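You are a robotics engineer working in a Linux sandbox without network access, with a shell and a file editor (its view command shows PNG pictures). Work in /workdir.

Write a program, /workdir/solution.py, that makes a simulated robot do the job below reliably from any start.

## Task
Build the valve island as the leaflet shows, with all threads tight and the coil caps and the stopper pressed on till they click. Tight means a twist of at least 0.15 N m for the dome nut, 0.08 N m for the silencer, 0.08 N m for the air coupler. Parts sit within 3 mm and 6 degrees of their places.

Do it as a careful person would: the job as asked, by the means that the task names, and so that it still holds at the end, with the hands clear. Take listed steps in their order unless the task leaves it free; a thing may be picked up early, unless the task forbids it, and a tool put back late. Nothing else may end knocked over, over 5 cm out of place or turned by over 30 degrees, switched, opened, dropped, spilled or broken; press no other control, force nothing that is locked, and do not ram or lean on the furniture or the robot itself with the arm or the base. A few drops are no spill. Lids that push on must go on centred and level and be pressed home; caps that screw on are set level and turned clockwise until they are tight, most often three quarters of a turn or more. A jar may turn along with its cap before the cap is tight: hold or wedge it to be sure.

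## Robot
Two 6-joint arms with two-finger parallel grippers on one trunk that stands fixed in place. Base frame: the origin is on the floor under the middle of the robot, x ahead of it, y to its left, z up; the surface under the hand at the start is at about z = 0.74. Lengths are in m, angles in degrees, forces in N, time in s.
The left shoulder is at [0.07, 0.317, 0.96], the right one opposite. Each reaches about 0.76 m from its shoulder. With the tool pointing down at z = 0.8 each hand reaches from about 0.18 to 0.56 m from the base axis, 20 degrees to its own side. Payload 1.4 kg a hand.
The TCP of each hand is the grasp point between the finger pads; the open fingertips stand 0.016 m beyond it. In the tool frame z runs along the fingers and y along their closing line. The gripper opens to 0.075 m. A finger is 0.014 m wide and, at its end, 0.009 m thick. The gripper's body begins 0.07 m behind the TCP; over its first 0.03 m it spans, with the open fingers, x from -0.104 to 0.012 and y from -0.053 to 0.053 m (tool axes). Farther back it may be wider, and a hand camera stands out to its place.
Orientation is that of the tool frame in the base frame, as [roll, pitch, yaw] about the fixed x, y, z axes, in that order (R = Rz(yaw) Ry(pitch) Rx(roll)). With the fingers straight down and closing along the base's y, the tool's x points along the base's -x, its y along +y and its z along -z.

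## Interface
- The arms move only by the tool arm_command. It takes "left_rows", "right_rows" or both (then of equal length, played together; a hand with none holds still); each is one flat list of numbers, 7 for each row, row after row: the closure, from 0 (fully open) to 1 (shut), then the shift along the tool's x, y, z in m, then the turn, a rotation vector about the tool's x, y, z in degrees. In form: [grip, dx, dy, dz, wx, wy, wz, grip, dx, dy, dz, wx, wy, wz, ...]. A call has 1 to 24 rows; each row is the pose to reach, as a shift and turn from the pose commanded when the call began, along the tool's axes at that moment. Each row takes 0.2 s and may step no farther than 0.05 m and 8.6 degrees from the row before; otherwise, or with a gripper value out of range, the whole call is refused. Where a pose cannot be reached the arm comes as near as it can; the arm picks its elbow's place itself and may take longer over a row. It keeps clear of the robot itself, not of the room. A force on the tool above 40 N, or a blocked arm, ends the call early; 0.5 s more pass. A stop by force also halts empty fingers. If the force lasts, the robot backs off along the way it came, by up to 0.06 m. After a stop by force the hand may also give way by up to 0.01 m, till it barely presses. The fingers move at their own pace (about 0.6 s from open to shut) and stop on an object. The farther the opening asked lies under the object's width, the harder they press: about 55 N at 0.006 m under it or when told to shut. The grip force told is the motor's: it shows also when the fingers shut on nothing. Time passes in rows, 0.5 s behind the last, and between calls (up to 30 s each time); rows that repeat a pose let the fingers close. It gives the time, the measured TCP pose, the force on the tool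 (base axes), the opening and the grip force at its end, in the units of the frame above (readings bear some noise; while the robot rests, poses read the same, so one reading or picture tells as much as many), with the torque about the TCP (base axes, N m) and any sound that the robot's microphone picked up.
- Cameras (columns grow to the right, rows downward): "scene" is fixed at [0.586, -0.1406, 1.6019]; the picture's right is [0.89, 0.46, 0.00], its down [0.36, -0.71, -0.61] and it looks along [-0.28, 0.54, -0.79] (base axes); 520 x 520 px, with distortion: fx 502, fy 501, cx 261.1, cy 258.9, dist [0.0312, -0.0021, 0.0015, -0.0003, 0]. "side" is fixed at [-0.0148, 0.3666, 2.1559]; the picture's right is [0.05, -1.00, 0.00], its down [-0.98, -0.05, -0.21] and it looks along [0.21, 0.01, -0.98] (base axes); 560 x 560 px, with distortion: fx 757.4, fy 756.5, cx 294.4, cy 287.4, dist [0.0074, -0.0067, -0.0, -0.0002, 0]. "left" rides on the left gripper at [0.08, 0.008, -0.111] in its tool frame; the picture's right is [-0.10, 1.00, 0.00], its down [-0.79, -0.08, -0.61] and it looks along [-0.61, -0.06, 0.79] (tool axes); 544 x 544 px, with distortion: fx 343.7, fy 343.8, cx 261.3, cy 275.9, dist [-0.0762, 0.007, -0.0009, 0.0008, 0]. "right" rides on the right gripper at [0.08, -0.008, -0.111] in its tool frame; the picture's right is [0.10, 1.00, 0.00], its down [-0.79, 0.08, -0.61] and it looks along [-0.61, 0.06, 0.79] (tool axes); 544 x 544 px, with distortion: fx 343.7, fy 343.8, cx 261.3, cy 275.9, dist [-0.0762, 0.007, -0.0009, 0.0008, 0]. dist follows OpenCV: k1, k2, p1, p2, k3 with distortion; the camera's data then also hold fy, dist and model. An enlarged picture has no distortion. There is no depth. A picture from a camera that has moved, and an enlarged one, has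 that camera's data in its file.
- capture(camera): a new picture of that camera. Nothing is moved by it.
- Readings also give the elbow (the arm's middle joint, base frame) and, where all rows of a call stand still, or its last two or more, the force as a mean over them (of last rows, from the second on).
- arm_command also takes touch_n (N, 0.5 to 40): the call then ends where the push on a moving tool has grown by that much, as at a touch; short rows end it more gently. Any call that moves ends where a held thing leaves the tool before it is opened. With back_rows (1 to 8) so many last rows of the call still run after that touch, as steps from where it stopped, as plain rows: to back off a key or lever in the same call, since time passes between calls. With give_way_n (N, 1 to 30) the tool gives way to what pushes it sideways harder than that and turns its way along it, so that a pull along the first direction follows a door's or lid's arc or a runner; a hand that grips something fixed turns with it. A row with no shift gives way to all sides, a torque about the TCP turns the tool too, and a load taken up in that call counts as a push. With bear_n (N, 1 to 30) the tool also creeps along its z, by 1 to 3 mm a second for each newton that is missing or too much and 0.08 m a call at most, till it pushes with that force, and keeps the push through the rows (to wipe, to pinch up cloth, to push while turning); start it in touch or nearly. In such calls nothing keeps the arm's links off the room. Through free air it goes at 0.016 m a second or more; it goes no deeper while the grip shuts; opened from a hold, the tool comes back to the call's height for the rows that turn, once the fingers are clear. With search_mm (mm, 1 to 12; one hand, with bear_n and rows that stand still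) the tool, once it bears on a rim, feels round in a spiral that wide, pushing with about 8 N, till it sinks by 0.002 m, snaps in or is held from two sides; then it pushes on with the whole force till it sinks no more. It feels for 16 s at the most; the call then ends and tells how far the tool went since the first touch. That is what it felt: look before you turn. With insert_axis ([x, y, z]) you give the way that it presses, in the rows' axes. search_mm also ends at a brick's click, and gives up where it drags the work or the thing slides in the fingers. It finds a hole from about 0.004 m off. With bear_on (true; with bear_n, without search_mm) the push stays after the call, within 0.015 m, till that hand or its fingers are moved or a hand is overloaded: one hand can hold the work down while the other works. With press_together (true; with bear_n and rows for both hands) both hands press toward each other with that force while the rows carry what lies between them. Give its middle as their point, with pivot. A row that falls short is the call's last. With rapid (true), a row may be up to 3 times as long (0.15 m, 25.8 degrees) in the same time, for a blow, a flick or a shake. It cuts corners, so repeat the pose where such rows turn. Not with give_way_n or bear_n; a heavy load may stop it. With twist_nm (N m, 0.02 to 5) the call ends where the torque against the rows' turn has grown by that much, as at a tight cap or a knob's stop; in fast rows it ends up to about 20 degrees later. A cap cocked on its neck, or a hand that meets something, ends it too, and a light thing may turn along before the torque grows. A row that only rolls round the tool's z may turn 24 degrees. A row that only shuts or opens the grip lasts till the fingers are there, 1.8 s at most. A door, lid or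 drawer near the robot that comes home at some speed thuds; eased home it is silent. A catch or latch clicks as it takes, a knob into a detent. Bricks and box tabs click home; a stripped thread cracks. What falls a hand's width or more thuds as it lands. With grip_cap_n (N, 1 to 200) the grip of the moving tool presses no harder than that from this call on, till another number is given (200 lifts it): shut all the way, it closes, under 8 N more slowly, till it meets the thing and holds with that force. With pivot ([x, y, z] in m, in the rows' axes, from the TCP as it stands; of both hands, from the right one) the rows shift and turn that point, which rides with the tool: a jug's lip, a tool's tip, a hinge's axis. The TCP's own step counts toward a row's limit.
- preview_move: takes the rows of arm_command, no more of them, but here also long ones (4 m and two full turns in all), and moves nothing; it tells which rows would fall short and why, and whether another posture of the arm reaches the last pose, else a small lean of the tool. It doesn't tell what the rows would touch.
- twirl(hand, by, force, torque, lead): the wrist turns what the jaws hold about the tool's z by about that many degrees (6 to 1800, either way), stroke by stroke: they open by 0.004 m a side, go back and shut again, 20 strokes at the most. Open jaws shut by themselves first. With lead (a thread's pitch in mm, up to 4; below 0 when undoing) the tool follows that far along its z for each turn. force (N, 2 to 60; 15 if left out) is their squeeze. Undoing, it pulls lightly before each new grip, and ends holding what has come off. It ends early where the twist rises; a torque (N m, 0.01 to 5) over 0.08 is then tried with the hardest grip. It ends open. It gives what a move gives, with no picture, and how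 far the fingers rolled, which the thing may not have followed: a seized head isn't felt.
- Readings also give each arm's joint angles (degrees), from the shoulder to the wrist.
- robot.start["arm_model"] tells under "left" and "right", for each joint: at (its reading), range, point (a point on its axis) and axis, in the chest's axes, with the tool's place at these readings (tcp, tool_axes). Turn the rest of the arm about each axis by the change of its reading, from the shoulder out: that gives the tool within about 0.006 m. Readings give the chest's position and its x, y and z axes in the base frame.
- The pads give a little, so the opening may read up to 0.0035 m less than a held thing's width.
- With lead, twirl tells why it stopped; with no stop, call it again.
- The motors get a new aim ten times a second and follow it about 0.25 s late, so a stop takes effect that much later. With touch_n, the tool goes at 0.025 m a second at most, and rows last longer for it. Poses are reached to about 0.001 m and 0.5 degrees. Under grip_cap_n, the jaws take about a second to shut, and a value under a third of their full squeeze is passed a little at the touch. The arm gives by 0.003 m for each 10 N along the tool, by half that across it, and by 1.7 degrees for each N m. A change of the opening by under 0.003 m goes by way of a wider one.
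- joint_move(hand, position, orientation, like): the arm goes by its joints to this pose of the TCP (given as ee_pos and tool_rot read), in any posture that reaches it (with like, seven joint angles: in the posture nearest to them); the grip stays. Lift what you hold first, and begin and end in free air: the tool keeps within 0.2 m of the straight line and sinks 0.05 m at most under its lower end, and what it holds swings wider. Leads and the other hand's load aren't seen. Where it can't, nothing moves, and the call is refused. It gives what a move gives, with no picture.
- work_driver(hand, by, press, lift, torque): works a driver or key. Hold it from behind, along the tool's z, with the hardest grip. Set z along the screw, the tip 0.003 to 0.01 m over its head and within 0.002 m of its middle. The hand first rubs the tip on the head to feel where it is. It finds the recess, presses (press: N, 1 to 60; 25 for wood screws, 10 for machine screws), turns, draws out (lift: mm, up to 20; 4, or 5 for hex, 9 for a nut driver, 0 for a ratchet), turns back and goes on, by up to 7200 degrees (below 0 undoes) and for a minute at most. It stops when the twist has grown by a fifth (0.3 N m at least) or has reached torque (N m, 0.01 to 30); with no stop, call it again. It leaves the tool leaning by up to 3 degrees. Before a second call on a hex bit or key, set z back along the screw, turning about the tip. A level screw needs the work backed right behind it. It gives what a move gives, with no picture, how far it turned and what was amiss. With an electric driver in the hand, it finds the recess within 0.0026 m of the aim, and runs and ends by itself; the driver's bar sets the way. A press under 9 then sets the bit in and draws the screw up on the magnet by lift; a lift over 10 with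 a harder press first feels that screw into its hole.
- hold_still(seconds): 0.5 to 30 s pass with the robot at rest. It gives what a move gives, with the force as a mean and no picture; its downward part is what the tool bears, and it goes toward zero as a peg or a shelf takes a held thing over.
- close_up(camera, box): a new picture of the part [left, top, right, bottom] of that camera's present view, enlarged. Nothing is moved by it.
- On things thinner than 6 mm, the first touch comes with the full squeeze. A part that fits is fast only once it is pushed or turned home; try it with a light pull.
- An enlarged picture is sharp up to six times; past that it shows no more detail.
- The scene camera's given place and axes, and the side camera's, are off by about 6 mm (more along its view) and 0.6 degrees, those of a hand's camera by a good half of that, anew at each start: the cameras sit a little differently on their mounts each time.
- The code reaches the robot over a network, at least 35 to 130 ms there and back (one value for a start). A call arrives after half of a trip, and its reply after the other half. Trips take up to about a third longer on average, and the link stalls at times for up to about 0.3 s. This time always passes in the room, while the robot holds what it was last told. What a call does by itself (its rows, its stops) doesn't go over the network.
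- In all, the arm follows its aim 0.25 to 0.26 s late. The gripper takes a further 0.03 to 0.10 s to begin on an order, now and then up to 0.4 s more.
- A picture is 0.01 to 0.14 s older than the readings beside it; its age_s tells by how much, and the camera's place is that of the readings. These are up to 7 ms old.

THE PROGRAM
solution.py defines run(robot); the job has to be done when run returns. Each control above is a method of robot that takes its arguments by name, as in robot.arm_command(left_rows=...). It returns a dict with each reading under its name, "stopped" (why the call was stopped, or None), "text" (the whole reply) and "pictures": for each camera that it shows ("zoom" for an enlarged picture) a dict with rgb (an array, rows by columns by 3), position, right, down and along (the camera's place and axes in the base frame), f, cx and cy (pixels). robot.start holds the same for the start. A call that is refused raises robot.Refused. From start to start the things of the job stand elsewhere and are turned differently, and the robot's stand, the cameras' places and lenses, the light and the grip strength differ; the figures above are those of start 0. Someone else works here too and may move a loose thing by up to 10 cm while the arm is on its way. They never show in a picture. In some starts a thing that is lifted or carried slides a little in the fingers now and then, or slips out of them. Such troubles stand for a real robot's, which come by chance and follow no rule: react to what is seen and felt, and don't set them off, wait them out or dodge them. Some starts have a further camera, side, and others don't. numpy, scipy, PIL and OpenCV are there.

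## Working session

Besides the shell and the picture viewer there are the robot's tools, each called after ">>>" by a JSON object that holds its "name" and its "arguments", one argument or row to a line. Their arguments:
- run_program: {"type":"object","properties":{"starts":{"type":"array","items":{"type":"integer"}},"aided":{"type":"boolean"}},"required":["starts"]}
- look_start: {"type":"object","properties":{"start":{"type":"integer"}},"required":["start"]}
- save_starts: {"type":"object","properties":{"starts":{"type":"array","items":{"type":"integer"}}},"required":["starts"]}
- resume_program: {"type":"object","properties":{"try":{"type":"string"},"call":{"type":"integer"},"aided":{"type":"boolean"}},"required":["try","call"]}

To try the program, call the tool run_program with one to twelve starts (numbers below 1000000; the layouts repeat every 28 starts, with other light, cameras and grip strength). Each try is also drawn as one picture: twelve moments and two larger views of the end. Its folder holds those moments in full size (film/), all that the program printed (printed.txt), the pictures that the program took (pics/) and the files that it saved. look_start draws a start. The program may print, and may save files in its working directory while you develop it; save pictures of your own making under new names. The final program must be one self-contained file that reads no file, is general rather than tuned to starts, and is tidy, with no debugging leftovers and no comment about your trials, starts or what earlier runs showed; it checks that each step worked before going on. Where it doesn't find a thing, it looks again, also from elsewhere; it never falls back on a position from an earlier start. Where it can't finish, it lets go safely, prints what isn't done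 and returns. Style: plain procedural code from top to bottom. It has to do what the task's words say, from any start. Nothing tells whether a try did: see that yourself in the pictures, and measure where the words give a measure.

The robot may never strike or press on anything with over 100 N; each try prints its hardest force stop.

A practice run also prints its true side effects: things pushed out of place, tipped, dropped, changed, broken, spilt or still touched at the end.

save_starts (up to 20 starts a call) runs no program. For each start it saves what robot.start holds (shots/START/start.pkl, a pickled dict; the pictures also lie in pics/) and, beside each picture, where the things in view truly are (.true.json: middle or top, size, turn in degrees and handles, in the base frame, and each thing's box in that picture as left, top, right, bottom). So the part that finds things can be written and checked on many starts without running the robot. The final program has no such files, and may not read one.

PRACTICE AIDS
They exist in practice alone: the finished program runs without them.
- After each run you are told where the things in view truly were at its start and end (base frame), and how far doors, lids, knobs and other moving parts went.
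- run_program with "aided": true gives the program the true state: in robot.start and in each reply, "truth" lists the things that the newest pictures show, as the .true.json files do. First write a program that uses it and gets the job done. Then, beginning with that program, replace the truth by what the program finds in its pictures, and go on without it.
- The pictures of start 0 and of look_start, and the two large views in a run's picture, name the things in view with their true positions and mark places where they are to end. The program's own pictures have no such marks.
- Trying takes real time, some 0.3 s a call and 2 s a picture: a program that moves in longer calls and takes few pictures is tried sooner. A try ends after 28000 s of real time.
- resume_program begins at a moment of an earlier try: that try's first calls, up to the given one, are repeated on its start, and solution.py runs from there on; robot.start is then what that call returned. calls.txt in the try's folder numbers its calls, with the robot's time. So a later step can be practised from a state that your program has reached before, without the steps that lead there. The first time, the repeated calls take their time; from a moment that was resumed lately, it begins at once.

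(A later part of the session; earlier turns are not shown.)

```bash
cd /workdir; cat src/i_routes.py
```

```text
# ---------------------------------------------------------------- keeping clear of things

FIXED_COLUMNS = np.array([[0.0415, 0, 1, 0, 0.1265, 0.434, 0, 0.868, 0.795], [-0.04, 0, 1, 0, 0, 0, 0.05, 2.5, 0]])
FOLDED = np.array([0, -5, 102, 72, 0, 0]) * DEG
PARKED = 95 * DEG


def hand_balls(opening):
    """Balls (x, y, z, radius) in the tool frame that hold the fingers, the gripper's body, the camera and the wrist."""
    balls = []
    for z in (16, 12.5, 9, 5, 1, -3, -8, -13, -19, -26, -34, -44, -58):
        heel, thick = np.interp(z, [-44, 16], [-95, -7]), np.interp(z, [-44, -2, 16], [21, 9, 5])
        balls += [(x, side * (opening / 2 / MM + y), z, 0.05 * (16 - z))
                  for x in np.linspace(heel, 7, 4) for y in (0.2 * thick, thick) for side in (-1, 1)]
    balls += [(x, y, -76, 12) for x in np.linspace(-98, 6, 6) for y in np.linspace(-47, 47, 6)]
    balls += [(x, y, -130, 21) for x in (72, 88) for y in (-10, 10)] + [(x, 0, -150, 16) for x in (20, 45)]
    balls += [(-44, 0, z, 52) for z in (-125, -170, -215)]
    return np.array(balls) * MM


def arm_balls(hand, q):
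    """Middles and radii of coarse balls that hold a whole arm."""
    T, _, (base, lift, elbow, wrist, _, _) = linkage(hand, q)
    k = np.linspace(0, 1, 7)[:, None]
    hand_points = apply(T, np.array([[-44, 0, -170], [-44, 0, -120], [-44, 25, -70], [-44, -25, -70], [-15, 25, -20], [-15, -25, -20], [70, 0, -135]]) * MM)
    return (np.vstack([base - 0.06 * UP, lift + (elbow - lift) * k, elbow + (wrist - elbow) * k, hand_points]),
            np.r_[np.full(15, 0.055), 0.06, 0.06, 0.065, 0.065, 0.04, 0.04, 0.035])


def obstacles(cell, without=()):
    return np.vstack([FIXED_COLUMNS] + [columns_of(t) for t in cell.things if all(t is not other for other in without)])


def clearance(columns, poses, balls):
    """The narrowest gap between the balls and the columns at each tool pose; gaps over 3 cm are not told apart."""
    gaps = np.full(len(poses), 0.03)
    for first in range(0, len(poses), 64):
        some = poses[first:first + 64]
        points = (balls[:, :3] @ some[:, :3, :3].transpose(0, 2, 1) + some[:, None, :3, 3]).astype(np.float32)
        low = points[..., 2] - balls[:, 3]
        x, y = points[..., 0], points[..., 1]
        for column in columns:
            reach = norm(column[4:6]) + column[6] + 0.03 + balls[:, 3]
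            i, j = np.nonzero((low < column[7] + 0.03) & (abs(x - column[0]) < reach) & (abs(y - column[1]) < reach))
            if len(i):
                np.minimum.at(gaps, first + i, gap_to(column[None], points[i, j]) - balls[j, 3])
    return gaps


def above_table(poses, balls):
    return (poses[:, 2, :3] @ balls[:, :3].T - balls[:, 3]).min(1) + poses[:, 2, 3] - TABLE


def room_in_joints(q):
    """How far postures are from the nearest joint limit."""
    return np.minimum(q - LOWEST, HIGHEST - q).min(-1)


def gap_to_itself(hand, postures):
    """How much more room the hand has, at each posture, from the platform, the shoulder and the upper arm than the robot insists on."""
    balls = hand_balls(0.04)
    balls = balls[balls[:, 0] < 0.06]
    gaps = np.ones(len(postures))
    for k, q in enumerate(postures):
        T, _, (base, lift, elbow, *_) = linkage(hand, q)
        if min(T[0, 3], T[0, 3] - 0.2 * T[0, 2]) < 0.33:
            points, own = apply(T, balls[:, :3]), np.vstack([np.linspace(base - 0.1 * UP, base, 4), np.linspace(lift, elbow, 8)])
            to_arm = (norm(points[:, None] - own) - np.repeat([0.085, 0.073], [4, 8])).min(1)
            gaps[k] = (np.minimum(gap_to(FIXED_COLUMNS, points) - 2 * MM, to_arm) - balls[:, 3]).min()
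    return gaps


def gaps_along(cell, hand, postures, columns):
    """The narrowest gap of the hand, its load and the forearm at each of some postures."""
    arm = cell.arms[hand]
    balls = np.vstack([hand_balls(max(arm.width, arm.opening)), np.c_[arm.load, np.zeros(len(arm.load))]])
    poses = np.array([tool_pose(cell, hand, q=q) for q in postures])
    gaps = np.minimum(clearance(columns, poses, balls), above_table(poses, balls))
    forearms = np.array([arm_balls(hand, q)[0][8:15] for q in postures])
    gaps = np.minimum(gaps, gap_to(columns[columns[:, 7] > 0.85], forearms).min(1) - 0.055)
    return np.minimum(gaps, 3 * gap_to_itself(hand, postures))


def raised(cell, hand, q, height):
    """The posture with the tool lifted to a height, and drawn in as far as that needs."""
    T = tool_pose(cell, hand, q=q)
    inward = (shoulder(hand) - T[:3, 3]) * [1, 1, 0]
    trials = joints_for(cell, hand, np.array([moved(T, UP * max(height - T[2, 3], 0) + inward * k) for k in np.arange(0, 0.4, 0.02)]))
    good = np.flatnonzero(room_in_joints(trials) > 0)
    return trials[good[0]] if len(good) else q


def route(cell, hand, goal, without=()):
    """Joint readings, row by row, on a short way to a posture that keeps clear of things."""
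    arm, columns = cell.arms[hand], obstacles(cell, without)
    wanted = 0.022 if arm.calibrated else 0.03
    ends = gaps_along(cell, hand, [arm.q, goal], columns) - 3 * MM
    lifts = [[raised(cell, hand, q, height) for q in (arm.q, goal)] for height in (0.83, 0.87, 0.92, 0.98)]
    folded = [FOLDED + q * [1, 0, 0, 0, 0, 1] for q in (arm.q, goal)]
    choices = [[], *lifts[:3], [lifts[1][0], (folded[0] + folded[1]) / 2, lifts[1][1]], lifts[3],
               [lifts[2][0], *folded, lifts[2][1]], [lifts[3][0], *folded, lifts[3][1]]]
    best, widest = None, -np.inf
    for stops in choices:
        stops = [arm.q, *stops, goal]
        rows = [q for a, b in zip(stops, stops[1:]) if norm(b - a) > 0.1 * DEG for q in swing(hand, a, b)] or [goal]
        fine = np.array([a + (b - a) * k for a, b in zip([arm.q] + rows, rows) for k in (0.5, 1)])
        places = np.array([forward(hand, q)[:3, 3] for q in [arm.q, *fine]])
        leeway = np.minimum(ends[0] + 0.3 * norm((places[1:] - places[0])[:, :2]), ends[1] + 0.3 * norm((places[1:] - places[-1])[:, :2]))
        margin = (gaps_along(cell, hand, fine, columns) - np.minimum(leeway, wanted)).min()
        if margin > widest:
            best, widest = rows, margin
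        if margin >= -1e-6:
            break
    return best


def park(cell, hand):
    """Folds an arm away to its own side."""
    goal = FOLDED + [SIDE[hand] * PARKED, 0, 0, 0, 0, 0]
    if abs(cell.arms[hand].q - goal).max() > 8 * DEG:
        drive(cell, hand, [row(q) for q in route(cell, hand, goal)])


def travel(cell, hand, goal, opening=None, without=(), ending=()):
    """Takes an arm to a posture and on through some more, after moving the other arm out of the way."""
    park(cell, "left" if hand == "right" else "right")
    *postures, before, last = [cell.arms[hand].q, *route(cell, hand, goal, without)]
    postures = [*postures, before, *[before + (last - before) * k for k in (0.55, 0.85, 1)], *ending][1:]
    return drive(cell, hand, [row(q, opening) for q in postures + postures[-1:]])


def viewpoints(cell, hand, target, distances, count, random):
    """Safe postures from which a hand's camera sees a point above its fingers, each with the direction of the view."""
    arm = cell.arms[hand]
    heading = np.arctan2(*(target - shoulder(hand))[1::-1])
    to_tool = inverse(camera_in_tool(cell, hand))
    poses = []
    for _ in range(count):
        R = turn(2, heading + random.uniform(-1.9, 1.9)) @ turn(1, random.uniform(-0.6, 0.5)) @ turn(0, random.uniform(-0.4, 0.4)) @ FINGERS_DOWN
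        ray = np.array([random.uniform(-0.15, 0.15), random.uniform(-0.36, -0.2), 1])
        sight = apply(inverse(to_tool), ray / norm(ray) * random.uniform(*distances))
        poses.append(pose(R, target - R @ sight))
    poses = np.array(poses)
    q = joints_for(cell, hand, poses)
    rays = target - (poses @ inverse(to_tool))[:, :3, 3]
    rays /= norm(rays)[:, None]
    balls = hand_balls(FULL_OPENING) + [0, 0, 0, 0 if arm.calibrated else 0.03]
    good = (room_in_joints(q) > 8 * DEG) & (rays[:, 2] < -0.62) & (above_table(poses, balls) > 0.04)
    good[good] = clearance(obstacles(cell), poses[good], balls) > 0.025
    good &= (q[:, 1] > -15 * DEG) & (q[:, 0] * SIDE[hand] > -70 * DEG)
    good[good] = gap_to_itself(hand, q[good]) > 0.01
    return q[good], rays[good]


# ---------------------------------------------------------------- getting to know the place

def calibrate(cell, hand):
    """Looks at the manifold from several postures and at the fingertips, till the arm's errors are known."""
    arm, random = cell.arms[hand], np.random.default_rng(1)
    visited, found = [], 0
    for attempt in range(9):
        target = apply(manifold_pose(cell), np.array([0, 0, PLATE * MM]))
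        q, rays = viewpoints(cell, hand, target, (0.2, 0.32) if found else (0.3, 0.36), 1500, random)
        if not len(q):
            continue
        if found:
            novelty = np.min([norm((q - other) * [1.5, 1, 1, 1, 1, 0.5]) for other in visited], 0)
            goal = q[(novelty - 0.15 * norm(q - arm.q)).argmax()]
        else:
            goal = q[(rays[:, 2] + 0.2 * norm(q[:, 4:]) + 0.3 * attempt * random.random(len(q))).argmin()]
        travel(cell, hand, goal, 0.075 if attempt % 2 else 0.06)
        visited.append(goal)
        if attempt < 3:
            measure_fingers(cell, hand)
        found += measure_manifold(cell, shoot(cell, hand)) is not None
        arm.calibrated = found >= 3
        if found == 6:
            return True
    return arm.calibrated


def spot_manifold(cell):
    """Seeks the manifold with the scene camera, then with the hands' cameras; gives the scene's view and its pose in that."""
    for attempt, y in enumerate((0.1, -0.15, 0.35) * 2):
        cell.bench = pose(turn(2, -np.pi / 2), [0.55, y, TABLE])
        if attempt < 3:
            view = scene = scene_view(cell, table_places(pose(p=TABLE * UP), (0.12, 0.9), (-0.75, 0.9)))
        else:
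            view = look_at(cell, np.array([0.42, y, TABLE]), (0.42, 0.5))
        work = view and find_manifold(view, cell.work, np.array([0.4, 0.1, TABLE]), 0.42, (3 if view.hand else 0.5) * DEG)
        if work:
            set_manifold(cell, work.pose, (25 if view.hand else 7) * MM)
            cell.things, seen = [work], inverse(scene.pose) @ work.pose
            refresh(cell)
            return scene, None if view.hand else seen
    raise RuntimeError("the manifold is not to be found")


def get_bearings(cell):
    """Finds the manifold and the leaflet, and calibrates both arms and the scene camera."""
    for hand in SIDE:
        park(cell, hand)
    view, seen = spot_manifold(cell)

    def place_bench():
        work = cell.things[0]
        if seen is not None:
            view.pose = cell.lenses["scene"].pose = work.pose @ inverse(seen)
        cell.bench = bench_of(work.pose)
        view.table = bench_colour(cell, view)
        cell.things = [work, find_leaflet(view, [work])]

    place_bench()
    for hand in sorted(SIDE, key=lambda hand: SIDE[hand] * cell.bench[1, 3]):
        calibrate(cell, hand)
    if not working_hands(cell):
        raise RuntimeError("neither hand's camera finds the manifold")
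    learn(cell, lambda x, now=cell.x[MANIFOLD].copy(): x[MANIFOLD] - now, np.eye(3) / (0.05 * MM) ** 2)
    place_bench()


def shortfall(cell, kind):
    """How many things of a kind are yet to be found."""
    return WANTED.get(kind, 1) - sum(thing.kind == kind for thing in cell.things)


def take_stock(cell, view):
    """Drops the loose things that a view should show and does not, or that were in doubt, and adds those that it shows anew.

    A clear find is added even to a full count while one of its kind is out of sight, for that one may have been moved.
    """
    unseen = []
    for thing in [t for t in cell.things if t.seat is None and t.kind != "leaflet"]:
        rating = rate(view, thing, others_than(cell, thing), 4 * MM)[0] if in_front(view, thing) else None
        if rating is None or rating.seen <= 0.55:
            unseen.append(thing.kind)
        elif thing.edges < 0.48 or not convincing(rating, thing.edges) if thing.kind in WANTED else rating.fit < 0.45:
            cell.things = others_than(cell, thing)
    for thing in discover(view, cell.things, cell.bench):
        if shortfall(cell, thing.kind) > 0 or thing.kind in unseen and thing.edges > 0.6 and thing.rating.seen > 0.8:
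            cell.things.append(thing)


def survey(cell):
    """Folds both arms away and finds the loose things anew with the scene camera; gives its view."""
    for hand in SIDE:
        park(cell, hand)
    view = scene_view(cell, table_places(cell.bench, (-0.62, 0.62), (-0.2, 0.42)))
    take_stock(cell, view)
    return view


def in_plain_view(cell, view, places):
    """Whether a view would show a small part at each of some places on the table."""
    pixels = pixels_of(view, places + 8 * MM * UP)
    covered = sample((paint_things(view, cell.things) | view.hidden).astype(np.float32), pixels[None])[0] > 0
    near = norm(places - view.pose[:3, 3]) < view.f[0] / 850
    return in_sight(view, pixels, 20) & ~covered & near & ((places - view.pose[:3, 3]) @ view.pose[:3, 2] > 0)


def look_at(cell, target, distances):
    """Takes a hand to where its camera looks steeply down on a point, and gives its picture, or None."""
    for hand in [cell.holder] if cell.holder else sorted(working_hands(cell) or SIDE, key=lambda hand: norm(target - shoulder(hand))):
        q, rays = viewpoints(cell, hand, target, distances, 600, cell.random)
        if len(q):
            best = (rays[:, 2] + 0.1 * norm(q - cell.arms[hand].q) + 0.15 * cell.random.random(len(q))).argmin()
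            travel(cell, hand, q[best], None if cell.holder else FULL_OPENING)
            return shoot(cell, hand)
    return None


def regain_manifold(cell):
    """Seeks the manifold round the place where it was lost, with the hands' cameras and the scene's in turn."""
    last = manifold_pose(cell)
    for attempt in range(6):
        if attempt % 3 == 2:
            view = scene_view(cell, table_places(last, (-0.26, 0.26), (-0.18, 0.18)))
        else:
            view = look_at(cell, last[:3, 3], (0.3, 0.4))
        work = view and find_manifold(view, cell.work, last[:3, 3], 0.14, 0.5 * DEG)
        if work:
            set_manifold(cell, work.pose, 6 * MM)
            refresh(cell)
            if not view.hand or measure_manifold(cell, view):
                return
    loosen_manifold(cell, 12 * MM)
    raise RuntimeError("the manifold is not to be found")


def hints(cell, view):
    """Places where a view shows the colours of missing things that it could not make out, and those of doubtful things."""
    codes = colour_codes(cv2.blur(view.rgb, (3, 3)), view.table)
    stuffs = {stuff for kind in itertools.chain(*SEARCH_ORDER) if shortfall(cell, kind) > 0 for stuff in MODELS[kind].sign}
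    places = [on_level(view, pixel, TABLE + 0.01)[0] for stuff in sorted(stuffs) for pixel in blobs(view, codes, stuff, cell.things, cell.bench)]
    doubted = [t for t in cell.things if t.kind in WANTED and t.seat is None and t.edges < 0.55]
    return places + [middle_of(thing) for thing in filter(None, doubted + [cell.handled])]


def search(cell, view, enough, looks):
    """Looks over the table with the hands' cameras, first where a scene view is blind or in doubt, till enough() holds."""
    places = table_places(cell.bench, (-0.54, 0.54), (-0.14, 0.32))
    x, y, _ = apply(inverse(cell.bench), places).T
    need = np.exp(-np.maximum(abs(x) - 0.36, 0) / 0.08 - np.maximum(abs(y - 0.08) - 0.15, 0) / 0.06)
    need *= np.where(in_plain_view(cell, view, places) | (gap_to(obstacles(cell)[1:], places) < 0), 1, 4)
    need += np.max([np.zeros(len(places))] + [14 * np.exp(-norm((places - hint)[:, :2]) / 0.04) for hint in hints(cell, view)], 0)
    near = norm(places[:, None] - places) < 0.09
    for attempt in range(looks):
        if enough():
            return
        k = (near @ need).argmax()
        view = look_at(cell, places[k], (0.22, 0.3))
        need[near[k]] *= 0.4
        if view is not None:
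            take_stock(cell, view)
            need[in_plain_view(cell, view, places)] *= 0.25


def take_inventory(cell):
    """Finds all things; the table is sure to reach as far as they are spread."""
    search(cell, survey(cell), lambda: all(shortfall(cell, kind) <= 0 for kind in itertools.chain(*SEARCH_ORDER)), 8)
    corners = [apply(t.pose, MODELS[t.kind].corners)[:, :2] for t in cell.things if t.kind not in ("leaflet", "driver")]
    cell.ground = ConvexHull(np.vstack(corners)).equations


def new_cell(robot):
    start = robot.start
    lenses = {name: view_of(start["pictures"][name]) for name in ("scene", "left", "right")}
    for lens in lenses.values():
        lens.tables = []
    size = PART.stop
    cell = Record(robot=robot, arms={hand: new_arm(hand, start) for hand in SIDE}, lenses=lenses, clock=0.0, sounds="",
                  things=[], work=MODELS["manifold"], tried=[], handled=None, random=np.random.default_rng(0),
                  x=np.zeros(size), P=np.zeros((size, size)), manifold_start=np.eye(4), part_start=np.eye(4), holder=None)
    for where in ARM_STATE.values():
        cell.x[where], cell.P[where, where] = ARM_USUAL, np.diag(ARM_DOUBT) ** 2
    return cell
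```

```bash
cd /workdir; cat src/j_grasps.py
```

```text
# ---------------------------------------------------------------- choosing grasps
#
# A part goes to its seat in one grasp where that suits both ends. Otherwise it is taken
# in any way that works, and set down upright on a free spot from which a good grasp is open.

TIP = 16 * MM
HOVER = 35 * MM
TIP_CORNERS = np.array([[x, y, TIP] for x in (-6 * MM, 6 * MM) for y in (-0.5, 0.5)])


def site(point, line, width, floor, force=30, cost=0.0):
    """Where a part is gripped: the point, the closing line's angle about z, the width, the tips' lowest height."""
    return Record(point=np.array(point) * MM, axis=turn(2, line * DEG)[:, 0], width=width * MM, floor=floor * MM, force=force, cost=cost)


SITES = {
    "gasket": [site((0, 0, 1.5), 90, 48, 0, 20), site((0, 0, 1.5), 0, 24, 0, 20, 1.0)],
    "valve": [site((0, 3, 21), 0, 22, 10)],
    "bar": [site((0, 0, 4), 90, 16, 1, 40)],
    "nut": [site((0, 0, 5.5), 90, 10, 3.5)],
    "coil": [site((0, 0, 18), 0, 22, 9)],
    "cap": [site((0, 0, 7), 0, 18, 2.5)],
    "silencer": [site((0, 0, 11), 90, 17, 9)],
    "coupler": [site((0, 0, 31), 0, 21.8, 20)],
    "stopper": [site((0, 0, 21), 0, 15, 16)],
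}
TILT_COST = {"gasket": 4, "valve": 1, "bar": 3, "nut": 6, "coil": 1, "cap": 2, "silencer": 6, "coupler": 6, "stopper": 2}


def grasp_at(place, side, tilt):
    """The tool's pose in the part's frame, with its y along one side of the closing line and tilted about that."""
    R = np.c_[np.cross(side * place.axis, UP), side * place.axis, UP] @ turn(1, -tilt) @ FINGERS_DOWN
    G = pose(R, place.point - R[:, 2] * (7 + 7 * abs(tilt)) * MM)
    return moved(G, UP * max(place.floor - apply(G, TIP_CORNERS)[:, 2].min(), 0))


GRASPS = {kind: [Record(site=place, tool=grasp_at(place, side, tilt), opening=place.width, cost=place.cost + TILT_COST[kind] * abs(tilt))
                 for place in places for side in (1, -1)[:1 + (MODELS[kind].symmetry == 1)] for tilt in np.array([-22, -12, 0, 12, 25, 35]) * DEG]
          for kind, places in SITES.items()}


def copies(repeats):
    """The turns about z under which a part stays the same."""
    return np.array([pose(turn(2, angle)) for angle in np.arange(repeats or 24) * 2 * np.pi / (repeats or 24)])


def backed_off(poses, distance):
    """Tool poses drawn back from a part: upward between the fingers, or along them where they point toward the platform."""
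    back, line = -poses[..., :3, 2], poses[..., :3, 1]
    upward = UP - line * line[..., 2:] * (abs(line[..., 2:]) > 0.15)
    near = (poses[..., 0, 3] < 0.21) & (abs(poses[..., 1, 3]) < 0.48) & (back[..., 0] > 0)
    poses = poses.copy()
    poses[..., :3, 3] += distance * np.where(near[..., None], back, upward / norm(upward)[..., None])
    return poses


def table_gaps(poses, balls):
    """The hand's room over the table at each pose; the fingertips may touch it."""
    return np.where(above_table(poses, balls * [1, 1, 1, 0]) > -3 * MM, above_table(poses, balls[balls[:, 2] < -0.015]) + 2 * MM, -1)


def pose_costs(cell, hand, poses, opening, columns):
    """How awkward each tool pose is, along with the way to it; infinite where it cannot be had."""
    balls = hand_balls(opening)
    q, above = joints_for(cell, hand, poses), joints_for(cell, hand, backed_off(poses, HOVER))
    room = np.minimum(room_in_joints(q), room_in_joints(above))
    good = np.flatnonzero((room > 0) & (q[:, 0] * SIDE[hand] > -80 * DEG))
    gaps = np.full(len(poses), -1.0)
    gaps[good] = table_gaps(poses[good], balls)
    good = np.flatnonzero(gaps > -1.5 * MM)
    gaps[good] = np.minimum(gaps[good], clearance(columns, poses[good], balls))
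    near = (gaps > -1.5 * MM) & (poses[:, 0, 3] < 0.36)
    gaps[near] = np.minimum(gaps[near], np.minimum(gap_to_itself(hand, q[near]), gap_to_itself(hand, above[near])) / 2)
    good = gaps > -1.5 * MM
    costs = np.full(len(poses), np.inf)
    costs[good] = 3 * np.exp(-gaps[good] / (3 * MM)) + 3 * np.exp(-room[good] / (8 * DEG)) + 0.15 * q[good, 5] ** 2
    return costs


def mixed_costs(cell, hand, tools, openings, columns):
    """The costs of tool poses whose openings differ along the first axis."""
    openings = np.round(np.asarray(openings) / (2 * MM)) * 2 * MM
    costs = np.empty(tools.shape[:-2])
    for opening in np.unique(openings):
        some = openings == opening
        costs[some] = pose_costs(cell, hand, tools[some].reshape(-1, 4, 4), opening, columns).reshape(costs[some].shape)
    return costs


def grasp_costs(cell, hand, kind, poses, margin, columns):
    """The cost of the hand's pose for each good grasp (rows) with the part at each pose (columns), and those poses."""
    tools = poses @ np.array([grasp.tool for grasp in GRASPS[kind]])[:, None]
    return mixed_costs(cell, hand, tools, [grasp.opening + 2 * margin for grasp in GRASPS[kind]], columns), tools


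def going_costs(cell, hand, tools):
    """What it costs to go and grip at some tool poses: more for a long way, and for those like one that failed."""
    costs = 0.3 * norm(joints_for(cell, hand, tools) - cell.arms[hand].q)
    for failed in cell.tried:
        costs += 2.5 * np.exp(-norm((tools - failed)[..., :3, 3]) / 0.04 - ((tools - failed)[..., :3, :3] ** 2).sum((-1, -2)) / 1.5)
    return costs


def seating_costs(cell, hand, seat, columns):
    """The cost of each good grasp at a seat, and the part's best pose there in the manifold's frame."""
    poses = seat.pose @ copies(ROUND if seat.kind in THREADED else MODELS[seat.kind].symmetry)
    costs = grasp_costs(cell, hand, seat.kind, manifold_pose(cell) @ poses, 2.5 * MM, columns)[0]
    if seat.kind in THREADED:
        costs = np.mean([np.roll(costs, k, 1) for k in range(5)], 0)
    return costs.min(1) + [grasp.cost for grasp in GRASPS[seat.kind]], poses[costs.argmin(1)]


def working_hands(cell):
    return [hand for hand, arm in cell.arms.items() if arm.calibrated]


def plan_direct(cell, thing, seat):
    """The best single grasp from a part's place to its seat."""
    columns, starts = obstacles(cell, [thing]), thing.pose @ copies(MODELS[thing.kind].symmetry)
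    plans = []
    for hand in working_hands(cell):
        costs, tools = grasp_costs(cell, hand, thing.kind, starts, 5 * MM, columns)
        back, goals = seating_costs(cell, hand, seat, columns)
        costs += going_costs(cell, hand, tools) + back[:, None]
        k, copy = np.unravel_index(costs.argmin(), costs.shape)
        plans.append(Record(cost=costs.min(), hand=hand, thing=thing, grasp=GRASPS[thing.kind][k], start=starts[copy], seat=goals[k]))
    return min(plans, key=lambda plan: plan.cost)


# ---------------------------------------------------------------- moving a part to a better place

SKIN_STEP = 2 * MM
RELAY_COST = 2.5
LYING_COST = 25


def skin_of(shape):
    """Points all over a part's outside; for each the closing line through it, and the part's width and middle along that."""
    counts = np.ceil(np.ptp(shape.corners, axis=0) / SKIN_STEP - 0.1)
    grid = np.stack(np.meshgrid(*[np.arange(n) - (n - 1) / 2 for n in counts]), -1).reshape(-1, 3) * SKIN_STEP + shape.middle
    points, axes = [], []
    for solid in shape.solids:
        heights = grid @ solid.normals.T - solid.offsets
        k, face = np.nonzero((heights > -SKIN_STEP) & (heights.max(1, keepdims=True) <= 0))
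        normals = solid.normals[face]
        on_face = grid[k] - normals * heights[k, face][:, None]
        bare = np.all([((on_face + 0.3 * MM * normals) @ s.normals.T - s.offsets).max(1) > 0 for s in shape.solids], 0)
        bare &= (on_face @ solid.normals.T - solid.offsets).max(1) < 0.01 * MM
        points += list(on_face[bare])
        axes += [n if abs(n[2]) > 0.99 else n * [1, 1, 0] / norm(n[:2]) for n in normals[bare]]
    points, axes = np.array(points), np.array(axes)
    spans = [((points - p) @ axis)[norm(np.cross(points - p, axis)) < 2.5 * MM] for p, axis in zip(points, axes)]
    low, high = np.array([[span.min(), span.max()] for span in spans]).T
    return Record(points=points, axes=axes, widths=high - low, middles=points + axes * (low + high)[:, None] / 2, centre=points.mean(0))


SKINS = {kind: skin_of(MODELS[kind]) for kind in SITES}


def releases_of(kind):
    """The attitudes in which a part may be let go, those in which it then settles, and what each costs."""
    shape, centre = MODELS[kind], SKINS[kind].centre
    foot = shape.corners[shape.corners[:, 2] < 0.5 * MM] - centre
    ways = [(np.eye(4), np.eye(4), 0.0)]
    for way, share in itertools.product(copies(12)[:, :3, 0], (0.4, 0.7, 1)):
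        edge = (foot @ way).max()
        lean = share * min(0.7 * np.arctan2(edge, centre[2]), np.arcsin(min(8 * MM / edge, 1)))
        ways.append((resting(shape, UP * np.cos(lean) - way * np.sin(lean)), np.eye(4), 4 * share ** 2))
    for copy, up in itertools.product(copies(shape.symmetry or 12), shape.lying):
        rest = resting(shape, copy[:3, :3] @ up)
        ways.append((rest, rest, LYING_COST * (1 - rest[2, 2])))
    return Record(poses=np.array([way[0] for way in ways]), rests=np.array([way[1] for way in ways]), costs=np.array([way[2] for way in ways]))


RELEASES = {kind: releases_of(kind) for kind in SITES}


def release_costs(kind, tools, opening):
    """The cost of each way to let go (columns) of a part that is held with some tool poses in its frame (rows)."""
    poses = (pose(p=TABLE * UP) @ RELEASES[kind].poses @ tools[:, None]).reshape(-1, 4, 4)
    gaps = np.full(len(poses), -1.0)
    steep = poses[:, 2, 2] < -0.35
    gaps[steep] = table_gaps(poses[steep], hand_balls(opening + 8 * MM))
    costs = np.where(gaps > 0, 3 * np.exp(-abs(gaps) / (4 * MM)) + 2 * (1 + poses[:, 2, 2]), np.inf)
    return costs.reshape(len(tools), -1) + RELEASES[kind].costs


def strew_grasps(random, thing, count):
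    """Random tool poses round a part that keep the fingertips over its support; some stand askew to the faces they grip."""
    skin, T = SKINS[thing.kind], thing.pose
    k = random.choice(np.flatnonzero((abs(skin.axes @ T[2, :3]) < 0.6) & (abs(skin.widths - 0.029) < 0.023)), count)
    R = Rotation.from_euler("ZYX", random.uniform([-180, -68, -45], [180, 48, 45], (count, 3)), degrees=True).as_matrix() @ FINGERS_DOWN
    axes = skin.axes[k] @ T[:3, :3].T
    turning = np.cross(R[:, :, 1], axes * np.sign((axes * R[:, :, 1]).sum(1))[:, None])
    turning /= np.sinc(np.arcsin(np.minimum(norm(turning), 1)) / np.pi)[:, None]
    askew = np.minimum(np.clip(random.uniform(-25, 50, count), 0, 42) * DEG, norm(turning))
    rest = turning * (askew / norm(turning))[:, None]
    openings = skin.widths[k] + askew * random.uniform(8 * MM, 26 * MM, count)
    tools, squared = np.tile(np.eye(4), (2, count, 1, 1))
    tools[:, :3, :3] = Rotation.from_rotvec(turning - rest).as_matrix() @ R
    squared[:, :3, :3] = Rotation.from_rotvec(turning).as_matrix() @ R
    middles = apply(T, skin.middles[k])
    tools[:, :3, 3] = middles - (tools[:, :3, :3] @ random.uniform([-3 * MM, 0, 5 * MM], [3 * MM, 0, 14 * MM], (count, 3))[..., None])[..., 0]
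    floors = (tools[:, 2, 3] + TIP * tools[:, 2, 2] - 6 * MM * abs(tools[:, 2, 0]) - (openings / 2 + 6 * MM) * abs(tools[:, 2, 1])
              - apply(T, MODELS[thing.kind].corners)[:, 2].min())
    tools[:, :3, 3] += (backed_off(tools, 1.0) - tools)[:, :3, 3] * (np.maximum(-floors, 0) / np.sqrt(1 - tools[:, 2, 1] ** 2))[:, None]
    squared[:, :3, 3] = middles + Rotation.from_rotvec(rest).apply(tools[:, :3, 3] - middles)
    return Record(k=k, tools=tools, squared=squared, askew=askew, openings=openings, floors=floors)


def between_fingers(points, tools, margin):
    """For each tool pose, where points lie along its closing line; zero for those beside the fingers."""
    x, y, z = ((points - tools[:, None, :3, 3]) @ tools[:, :3, :3]).T
    heel = np.interp(z, [-44 * MM, 0, TIP], [-95 * MM, -14 * MM, -6 * MM])
    return (y * ((z < TIP - 0.3 * MM + margin) & (x < 6 * MM + margin) & (x > heel - margin))).T


def rough_grasps(cell, hand, thing, count, columns):
    """The best few of many random grasps that bite well and let the part be set down."""
    skin, many = SKINS[thing.kind], strew_grasps(cell.random, thing, count)
    points, widths, own = apply(thing.pose, skin.points), skin.widths[many.k], inverse(thing.pose)
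    lever = norm(np.cross(skin.middles - skin.centre, skin.axes))[many.k]
    costs = (mixed_costs(cell, hand, many.tools, many.openings + 8 * MM, columns) + going_costs(cell, hand, many.tools)
             + 11 * many.askew + 1.5 * (1 + many.tools[:, 2, 2]) + lever / 0.025)
    order, grasps = np.argsort(costs)[:min(np.isfinite(costs).sum(), 1200)], []
    for some in [order[first:first + 100] for first in range(0, len(order), 100)]:
        held, half = between_fingers(points, many.squared[some], 0), widths[some, None] / 2
        area = np.minimum((held > half - MM).sum(1), (held < MM - half).sum(1)) * SKIN_STEP ** 2
        passed = np.max([abs(between_fingers(points, backed_off(many.tools[some], d), 2 * MM)).max(1) for d in (0, 9 * MM)], 0)
        area *= 4 if thing.kind == "gasket" else 1
        good = (area > 10 * MM ** 2) & (abs(held) < half + 1.2 * MM).all(1) & (passed < many.openings[some] / 2 + 1.5 * MM)
        for k, bite in zip(some[good], area[good]):
            place = Record(point=skin.middles[many.k[k]], axis=skin.axes[many.k[k]], width=widths[k],
                           floor=many.floors[k] * (many.floors[k] > MM), force=20 if thing.kind == "gasket" else 50)
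            grasp = Record(site=place, tool=own @ many.tools[k], squared=own @ many.squared[k], opening=many.openings[k],
                           cost=costs[k] + 70 * MM ** 2 / bite)
            grasp.promise = grasp.cost + release_costs(thing.kind, grasp.squared[None], place.width).min()
            grasps.append(grasp)
    return sorted((grasp for grasp in grasps if grasp.promise < np.inf), key=lambda grasp: grasp.promise)[:6]


def free_spots(cell, columns):
    """Poses at a few places amid the things on the table, well apart, with room round them and within easy reach."""
    places = table_places(cell.bench, (-0.42, 0.42), (-0.08, 0.24), 0.015)
    reach = np.array([norm((places - shoulder(hand))[:, :2]) for hand in working_hands(cell)])
    merits = np.minimum(gap_to(columns, places + [0, 0, 2 * MM]), 0.08) - 0.25 * abs(reach - 0.38).min(0)
    merits += 0.015 * (reach.max(0) < 0.5) - (places[:, 0] < 0.25) + 0.005 * cell.random.random(len(places))
    inside = (places[:, :2] @ cell.ground[:, :2].T + cell.ground[:, 2]).max(1) < -0.035
    spots = []
    for place in places[inside][np.argsort(-merits[inside])[:500]]:
        if len(spots) < 9 and all(norm(place - spot) > 0.07 for spot in spots):
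            spots.append(place)
    return np.array([pose(p=spot) @ copies(12) for spot in spots])


def body_balls(kind):
    """Points all over a part's outline, as balls without size."""
    solids = MODELS[kind].solids
    points = [np.linspace(a, b, int(norm(b - a) / (8 * MM)) + 2)[1:] for s in solids for ring in (s.a, s.b)
              for a, b in zip(ring[::1 + len(ring) // 8], np.roll(ring[::1 + len(ring) // 8], 1, 0))]
    return np.c_[np.vstack(points), np.zeros(sum(map(len, points)))]


def onward_costs(cell, seat, spots, columns):
    """What it will cost to bring a part to a seat from each of some upright poses."""
    costs = np.min([(grasp_costs(cell, hand, seat.kind, spots.reshape(-1, 4, 4), 5 * MM, columns)[0]
                     + seating_costs(cell, hand, seat, columns)[0][:, None]).min(0) for hand in working_hands(cell)], 0)
    repeats = MODELS[seat.kind].symmetry or 12
    return np.minimum(np.tile(costs.reshape(len(spots), repeats, -1).min(1), repeats).ravel(), 20)


def plan_release(cell, hand, thing, tool, width, spots, onward, columns):
    """Where to let go of a part that is held with a tool pose in its frame; one that has to lie is laid with its top toward the arm."""
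    spots, ways = spots.reshape(-1, 4, 4), RELEASES[thing.kind]
    first = release_costs(thing.kind, tool[None], width)[0]
    best = Record(cost=np.inf)
    for k in np.argsort(first)[:12]:
        if first[k] + onward.min() + 2 < best.cost:
            poses, rests = spots @ ways.poses[k], spots @ ways.rests[k]
            inward = (shoulder(hand) - rests[:, :3, 3]) * [1, 1, 0]
            gaps = clearance(columns, rests, body_balls(thing.kind))
            costs = (first[k] + pose_costs(cell, hand, poses @ tool, width + 8 * MM, columns) + 2 * norm((poses - thing.pose)[:, :3, 3])
                     + np.where(gaps > 8 * MM, 3 * np.exp(-abs(gaps) / (8 * MM)), np.inf)
                     + np.where(rests[:, 2, 2] > 0.9, onward, onward.min() + 4 - 4 * (rests[:, :3, 2] * inward).sum(1) / norm(inward)))
            if costs.min() < best.cost:
                best = Record(cost=costs.min(), pose=poses[costs.argmin()], rest=rests[costs.argmin()])
    return best


def plan_relay(cell, thing, seat):
    """The best grasp with which to set a part down on a spot from which it can go to its seat."""
    columns = obstacles(cell, [thing])
    spots = free_spots(cell, columns)
    onward = onward_costs(cell, seat, spots, columns)
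    best = Record(cost=np.inf)
    for count in (2000, 12000, 60000):
        for hand in working_hands(cell):
            for grasp in rough_grasps(cell, hand, thing, count, columns):
                if RELAY_COST + grasp.promise + onward.min() < best.cost:
                    cost = RELAY_COST + grasp.cost + plan_release(cell, hand, thing, grasp.squared, grasp.site.width, spots, onward, columns).cost
                    best = min(best, Record(cost=cost, hand=hand, thing=thing, grasp=grasp, start=thing.pose, seat=None), key=lambda plan: plan.cost)
        if best.cost < onward.min() + np.log(count) + 2:
            break
    return best


def plan_move(cell, things, seat):
    """The cheapest next move that brings one of some like parts to a seat or nearer to it, or None."""
    best = min((plan_direct(cell, thing, seat) for thing in things), key=lambda plan: plan.cost)
    for thing in things:
        if best.cost > (RELAY_COST + 4 if best.seat is not None else 14):
            best = min(best, plan_relay(cell, thing, seat), key=lambda plan: plan.cost)
    return best if best.cost < np.inf else None
```

```bash
cd /workdir; cat src/k_handling.py src/n_job.py
```

```text
# ---------------------------------------------------------------- taking and putting down

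LEAST_RATE = 0.05 * DEG / MM


def glide(cell, hand, poses, opening=None, last=4 * MM):
    """Moves the tool through true poses on straight lines, slowing down toward the last one."""
    postures, start = [], tool_pose(cell, hand)
    for end in poses:
        gap = unshift(inverse(start) @ end)
        postures += straight(cell, hand, start, end, paced(norm(gap[:3]) + 0.2 * norm(gap[3:]), 8 * MM, 0.03, last if end is poses[-1] else 0.02))
        start = end
    return drive(cell, hand, [row(q, opening) for q in postures + postures[-1:]])


def run_in(cell, hand, goal, heights):
    """Joint readings at some distances before a pose, on a straight way along which no joint stands still.

    A joint that keeps turning one way keeps its friction, so the error seen at one stop holds for the next.
    """
    J = jacobian(hand, joints_for(cell, hand, goal))
    way = (goal - backed_off(goal, 1.0))[:3, 3]
    rates = np.linalg.solve(J, np.r_[way, 0, 0, 0])
    rates[[0, 2, 5]] = np.array([1, np.sign(rates[2]), -1]) * np.maximum(abs(rates[[0, 2, 5]]) * [0, 1, 0], LEAST_RATE)
    rates[[1, 3, 4]] = np.linalg.solve(J[:3, [1, 3, 4]], way - J[:3, [0, 2, 5]] @ rates[[0, 2, 5]])
    turning = J[3:] @ rates
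    poses = [backed_off(goal, h) for h in heights]
    poses = np.array([pose(shift([0, 0, 0, *-turning * max(h, 0)])[:3, :3] @ T[:3, :3], T[:3, 3]) for h, T in zip(heights, poses)])
    return joints_for(cell, hand, poses, np.sign(rates))


def arrive(cell, hand, goal, height, opening=None, without=()):
    """Travels to the stop at a height before a pose."""
    first, *rest = run_in(cell, hand, goal, height + np.array([16, 8, 3, 0]) * MM)
    return travel(cell, hand, first, opening, without, rest)


def close_in(cell, hand, goal, height, free=True):
    """Goes on toward a pose till a height before it, taking up any error on the way."""
    arm = cell.arms[hand]
    now = norm((tool_pose(cell, hand) - goal)[:3, 3])
    k = paced(max(now - height, MM), 6 * MM, 10 * MM, 3 * MM)
    first, *rest = run_in(cell, hand, goal, [now, *now + (height - now) * k])
    taken_up = np.minimum(k * max(1, (now - height) / max(now - 2 * MM, MM)), 1)
    postures = [q + (arm.q - first) * (1 - share) for q, share in zip(rest, taken_up)]
    return drive(cell, hand, [row(q) for q in postures + postures[-1:]], free)


def bear_down(cell, hand, goal, force):
    """Lowers the tool slowly to a pose, and presses down there."""
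    start = tool_pose(cell, hand)
    postures = straight(cell, hand, start, goal, paced(norm((goal - start)[:3, 3]), 3 * MM, 4 * MM, 3 * MM))
    push = np.r_[-force * UP, 0, 0, 0]
    return drive(cell, hand, [row(q) for q in postures] + [row(postures[-1], push=push * k) for k in (0.5, 1, 1)], free=False)


def work_fingers(cell, hand, opening, force=None):
    """Opens or shuts the fingers where they are; shut, they press with the force."""
    options = {} if force is None else {"grip_cap_n": float(force)}
    rows = [float(np.clip(1 - opening / FULL_OPENING, 0, 1)), 0, 0, 0, 0, 0, 0]
    take_readings(cell, cell.robot.arm_command(**{hand + "_rows": rows}, **options))
    cell.arms[hand].opening = opening


def others_than(cell, thing):
    return [other for other in cell.things if other is not thing]


def measure_part(cell, view, thing):
    """Finds the followed part in a view."""
    least = 0.25 if thing.kind == "coupler" else 0.4
    fit = measure(cell, view, MODELS[thing.kind], lambda x: part_pose(cell, x), others_than(cell, thing), least)
    thing.pose = part_pose(cell)
    return fit


def view_part(cell, hand, thing, margin):
    """An enlarged picture of the followed part."""
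    thing.pose = part_pose(cell)
    return shoot(cell, hand, middle_of(thing), MODELS[thing.kind].radius + margin)


def held_pose(cell):
    return cell.part_start @ shift(cell.x[PART])


def loosen_grip(cell, doubt):
    """Admits that the held part may have slid between the pads."""
    frame = tool_pose(cell, cell.holder) @ pose(p=0.5 * TIP * UP)
    loosen_part(cell, frame, doubt * np.array([1, 0.1, 1, 10, 50, 10]))


def find_in_hand(cell, view, thing):
    """Measures the held part, allowing for ever larger slides if it isn't where it was."""
    for doubt in (0, 1.5 * MM, 5 * MM):
        loosen_grip(cell, doubt)
        if measure_part(cell, view, thing):
            cell.arms[cell.holder].load = apply(held_pose(cell), body_balls(thing.kind)[:, :3])
            return
    raise RuntimeError(f"the {thing.kind} is not in the fingers as it was")


def follow(cell, thing):
    """Has the filter follow a loose part from its last known place."""
    spin = min(3 * MM / MODELS[thing.kind].radius, 0.3) if MODELS[thing.kind].symmetry != ROUND or thing.pose[2, 2] < 0.9 else 0.01
    level = abs(apply(thing.pose, MODELS[thing.kind].corners)[:, 2].min() - TABLE) < 1.5 * MM and not crowded(thing, cell.things)
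    set_part(cell, thing.pose, [4 * MM, 4 * MM, 0.3 * MM, 0.005, 0.005, spin] if level else [4 * MM, 4 * MM, 2.5 * MM, 0.07, 0.07, spin])


def note_grip(cell, hand, place):
    """Tells the filter that the fingers have drawn the part to their middle and, if its width says so, squared it."""
    reframe_part(cell, hand)
    askew = np.arccos(min(abs(held_pose(cell)[1, :3] @ place.axis), 1))
    frame = pose(tool_pose(cell, hand)[:3, :3], apply(part_pose(cell), place.point))
    loosen_part(cell, frame, [0.7 * MM + 5 * MM * askew, 3 * MM, 0.4 * MM + 5 * MM * askew, 4 * DEG + askew / 2, DEG + askew / 4, 10 * DEG + askew / 2])
    doubt = 0.6 * DEG + askew * (0.4 if cell.arms[hand].width > place.width + MM else 0.05)

    def misfit(x):
        held = cell.part_start @ shift(x[PART])
        return np.array([apply(held, place.point)[1], held[0, :3] @ place.axis, held[2, :3] @ place.axis])
    learn(cell, misfit, np.diag(np.array([0.3 * MM, doubt, doubt]) ** -2.0))


def depth_of(thing, tool):
    """How far under a part's top the fingertips stand at a tool pose."""
    return apply(thing.pose, MODELS[thing.kind].corners)[:, 2].max() - apply(tool, TIP * UP)[2]


def best_opening(cell, thing, tool, width):
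    """The opening that leaves the fingers most room between a part and all that is round it."""
    openings, columns = np.minimum(width + np.arange(6, 25, 3) * MM, FULL_OPENING), obstacles(cell, [thing])
    gaps = np.array([min(clearance(columns, tool[None], balls)[0], above_table(tool[None], balls)[0] + 7 * MM)
                     for balls in map(hand_balls, openings)])
    return openings[(np.exp((width - openings) / (6 * MM)) + np.exp(-gaps / (3 * MM))).argmin()]


def hover_over(cell, plan):
    """Brings the open fingers over a part and measures it; tells whether the planned grasp still suits it."""
    hand, thing, grasp = plan.hand, plan.thing, plan.grasp
    for attempt in range(3):
        goal = thing.pose @ grasp.tool
        arrive(cell, hand, goal, max(HOVER, depth_of(thing, goal) + 12 * MM), best_opening(cell, thing, goal, grasp.opening))
        follow(cell, thing)
        if not measure_part(cell, view_part(cell, hand, thing, 0.018), thing):
            cell.things = others_than(cell, thing)
            take_stock(cell, shoot(cell, hand))
            return False
        gap = unshift(inverse(goal) @ thing.pose @ grasp.tool)
        cost = pose_costs(cell, hand, (thing.pose @ grasp.tool)[None], grasp.opening + 6 * MM, obstacles(cell, [thing]))
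        if cost == np.inf and norm(gap[:3]) > 2 * MM:
            return False
        if norm(gap[:3]) < 7 * MM and norm(gap[3:]) < 6 * DEG:
            return True
    return False


def reach_grip(cell, hand, goal, place):
    """Lowers the open fingers round a part and corrects where they end; for a flat part they come down on its support."""
    beyond = 0 if place.floor else -3 * MM
    close_in(cell, hand, goal, beyond, bool(place.floor))
    for attempt in range(3):
        miss = (tool_pose(cell, hand) - goal)[:3, 3]
        if norm(miss @ goal[:3, :3] * [1, 0.7, 1]) < 2.5 * MM or not place.floor:
            break
        if attempt < 2 and cell.arms[hand].force[2] < 4:
            glide(cell, hand, [goal], last=2 * MM)
    if miss[2] > 3.5 * MM:
        raise RuntimeError("the fingers are held up on their way down")


def shut_on(cell, hand, thing, place, widest=0.0):
    """Grips a part, and checks its width."""
    work_fingers(cell, hand, 0, place.force)
    if not place.width - 2.8 * MM < cell.arms[hand].width < max(place.width, widest) + 4.5 * MM:
        raise RuntimeError(f"the fingers missed the {thing.kind}")


def take(cell, plan):
    """Grips a part and lifts it; gives False where it turns out to lie otherwise than planned."""
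    hand, thing, grasp = plan.hand, plan.thing, plan.grasp
    thing.pose, cell.handled = plan.start, thing
    cell.tried.append(plan.start @ grasp.tool)
    if not hover_over(cell, plan):
        return False
    close_in(cell, hand, thing.pose @ grasp.tool, 12 * MM)
    measure_part(cell, view_part(cell, hand, thing, 0.01), thing)
    reach_grip(cell, hand, thing.pose @ grasp.tool, grasp.site)
    shut_on(cell, hand, thing, grasp.site, grasp.opening)
    note_grip(cell, hand, grasp.site)
    glide(cell, hand, [backed_off(tool_pose(cell, hand), HOVER)], last=0.015)
    find_in_hand(cell, view_part(cell, hand, thing, 0.008), thing)
    cell.tried.pop()
    return True


def let_go(cell, hand, thing):
    """Opens the fingers a little and draws them up, clear of the part; the robot may have eased its aim meanwhile."""
    arm, tool = cell.arms[hand], tool_pose(cell, hand)
    reframe_part(cell, None)
    thing.pose, arm.load = part_pose(cell), np.zeros((0, 3))
    work_fingers(cell, hand, best_opening(cell, thing, tool, arm.width) * 0.7 + arm.width * 0.3)
    arm.lag_doubt[:3, :3] += 0.15 * AIM_LOST[:3, :3]
    glide(cell, hand, [backed_off(tool, max(depth_of(thing, tool) + 12 * MM, 25 * MM))], last=0.015)


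def put_aside(cell, thing, seat=None):
    """Sets the held part down on a free spot, upright if its grip allows, and handy for a seat if one is given."""
    hand, columns = cell.holder, obstacles(cell, [thing])
    spots = free_spots(cell, columns)
    onward = np.zeros(12 * len(spots)) if seat is None else onward_costs(cell, seat, spots, columns)
    release = plan_release(cell, hand, thing, inverse(held_pose(cell)), cell.arms[hand].width, spots, onward, columns)
    if release.cost == np.inf:
        release.pose = release.rest = moved(thing.pose, UP * (TABLE - apply(thing.pose, MODELS[thing.kind].corners)[:, 2].min() + 5 * MM))
    for attempt in range(2):
        arrive(cell, hand, release.pose @ inverse(held_pose(cell)), 20 * MM, without=[thing])
        before = held_pose(cell)
        loosen_grip(cell, 0.3 * MM)
        find_in_hand(cell, view_part(cell, hand, thing, 0.008), thing)
        if norm(unshift(inverse(before) @ held_pose(cell))[3:]) < 5 * DEG:
            break
    close_in(cell, hand, release.pose @ inverse(held_pose(cell)), -2 * MM, False)
    let_go(cell, hand, thing)
    thing.pose = moved(release.rest, (thing.pose - release.pose)[:3, 3] * [1, 1, 0])


# ---------------------------------------------------------------- the leaflet

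def step(kind, places, height, entry, rest=0):
    """Parts of one kind: their poses on the manifold, and how far above them they meet their pins or holes, and their threads."""
    return [Record(kind=kind, pose=pose(p=np.array([x, y, height]) * MM), entry=entry * MM, rest=rest * MM) for x, y in places]


STEPS = [step("gasket", [(x, -12) for x in STATIONS], PLATE, 12),
         step("valve", [(x, -12) for x in STATIONS], PLATE + 3, 9),
         step("bar", [(0, -12)], 57, 15),
         step("nut", STUDS, 65, 7.1, 5.9),
         step("coil", [(x, 25) for x in STATIONS], 39, 36),
         step("cap", [(x, 25) for x in STATIONS], 65, 10),
         step("silencer", VENTS, PLATE - 6, 6, 3),
         step("coupler", [AIR_IN], PLATE - 6, 6.2, 3),
         step("stopper", [FITTING], 26.5, 11)]


def occupant(cell, seat):
    """The part that is on a seat, if any."""
    return next((t for t in cell.things if t.kind == seat.kind and t.seat is not None and norm((t.seat - seat.pose)[:2, 3]) < 5 * MM), None)


def is_done(cell, seat):
    return occupant(cell, seat) is not None and occupant(cell, seat).fast


def loose_parts(cell, kind):
    return [t for t in cell.things if t.kind == kind and t.seat is None]


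def adopt(cell, seat):
    """A part that is taken for loose but stands square on a seat becomes that seat's, yet to be checked."""
    driven = seat.kind in THREADED + PRESSED
    for thing in loose_parts(cell, seat.kind):
        own = inverse(manifold_pose(cell)) @ thing.pose
        offset, yaw = (own - seat.pose)[:3, 3], np.arctan2(own[1, 0], own[0, 0])
        if norm(offset[:2]) < 3 * MM and own[2, 2] > 0.99 and offset[2] < (seat.entry + MM if driven else 2 * MM):
            if driven or np.cos(yaw * MODELS[seat.kind].symmetry) > 0.98:
                thing.seat = pose(turn(2, yaw if driven else np.round(yaw / np.pi) * np.pi), seat.pose[:3, 3] + UP * np.clip(offset[2], 0, seat.rest))
                return thing
    return None


def free_hands(cell):
    """Lets go of a part on its seat, draws the hands up, and sets a loose part down."""
    if cell.holder is not None and cell.arms[cell.holder].width < 3 * MM:
        cell.arms[cell.holder].load, cell.holder = np.zeros((0, 3)), None
    if cell.holder is not None and cell.handled.seat is not None:
        let_go(cell, cell.holder, cell.handled)
    for hand, arm in cell.arms.items():
        if arm.opening == 0 and hand != cell.holder:
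            work_fingers(cell, hand, min(arm.width + 10 * MM, FULL_OPENING))
        if tool_pose(cell, hand)[2, 3] < TABLE + 0.1:
            glide(cell, hand, [backed_off(tool_pose(cell, hand), HOVER)], last=0.015)
    if cell.P[MANIFOLD, MANIFOLD][0, 0] > (10 * MM) ** 2:
        regain_manifold(cell)
    if cell.holder is not None:
        put_aside(cell, cell.handled)


def recover(cell):
    """After a mishap: frees the hands, forgets where the parts near it were, and looks anew."""
    free_hands(cell)
    if cell.handled is not None:
        place = middle_of(cell.handled)
        cell.things = [t for t in cell.things if t.seat is not None or t.kind not in WANTED or norm(middle_of(t) - place) > 0.08]
    loosen_manifold(cell, 2 * MM)
    survey(cell)


def fetch(cell, seat):
    """Takes a loose part a step toward a seat; gives it once it has entered there, still held."""
    if not loose_parts(cell, seat.kind):
        search(cell, survey(cell), lambda: loose_parts(cell, seat.kind), 20)
    if not loose_parts(cell, seat.kind):
        raise RuntimeError(f"no {seat.kind} is to be found")
    plan = plan_move(cell, loose_parts(cell, seat.kind), seat)
    if plan is None:
        raise RuntimeError(f"no grasp is open on a {seat.kind}")
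    if not take(cell, plan):
        return None
    if plan.seat is None:
        return put_aside(cell, plan.thing, seat)
    enter(cell, plan, seat)
    return plan.thing


def work_on(cell, seat):
    """Does the next thing that a seat needs: finds a part, moves it nearer, or fits and fastens it."""
    cell.sounds = ""
    thing = occupant(cell, seat) or adopt(cell, seat) or fetch(cell, seat)
    if thing is None:
        return
    cell.handled, hand = thing, cell.holder
    if thing.kind in THREADED:
        if hand is not None:
            start_thread(cell, hand, thing)
        hand = screw_in(cell, hand, thing, seat)
    elif hand is not None:
        press_home(cell, hand, over_seat(cell, thing.seat, 0), (8, 12) if thing.kind in PRESSED else (3,))
        let_go(cell, hand, thing)
    elif thing.kind in PRESSED:
        hand = push_top(cell, thing)
        thing.presses += 1
    thing.fast = thing.kind not in PRESSED or clicked(cell) or thing.presses > 1
    check_seat(cell, hand, thing, seat)


def finish_seat(cell, seat):
    """Works on a seat till it is done, or too many tries have failed."""
    upset = False
    for attempt in range(16):
        try:
            if upset:
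                recover(cell)
            upset = False
            work_on(cell, seat)
        except (RuntimeError, cell.robot.Refused) as mishap:
            print(f"{seat.kind}: {mishap}")
            upset = True
        if is_done(cell, seat):
            return
    raise RuntimeError(f"the {seat.kind} could not be fitted")


def withdraw(cell):
    """Frees the hands and folds the arms away, as far as that goes."""
    for attempt in range(3):
        try:
            free_hands(cell)
            for hand in SIDE:
                park(cell, hand)
            return
        except (RuntimeError, cell.robot.Refused) as mishap:
            print(f"withdrawing: {mishap}")
            cell.P[MANIFOLD, MANIFOLD] = np.diag([5 * MM, 5 * MM, 2 * DEG]) ** 2


def run(robot):
    cell = new_cell(robot)
    try:
        get_bearings(cell)
        take_inventory(cell)
        for seat in itertools.chain(*STEPS):
            finish_seat(cell, seat)
    except (RuntimeError, robot.Refused) as mishap:
        print(f"Giving up: {mishap}")
    withdraw(cell)
    missing = [seat.kind for seat in itertools.chain(*STEPS) if not is_done(cell, seat)]
    print("Not done: " + ", ".join(missing) if missing else "The valve island is built.")
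```

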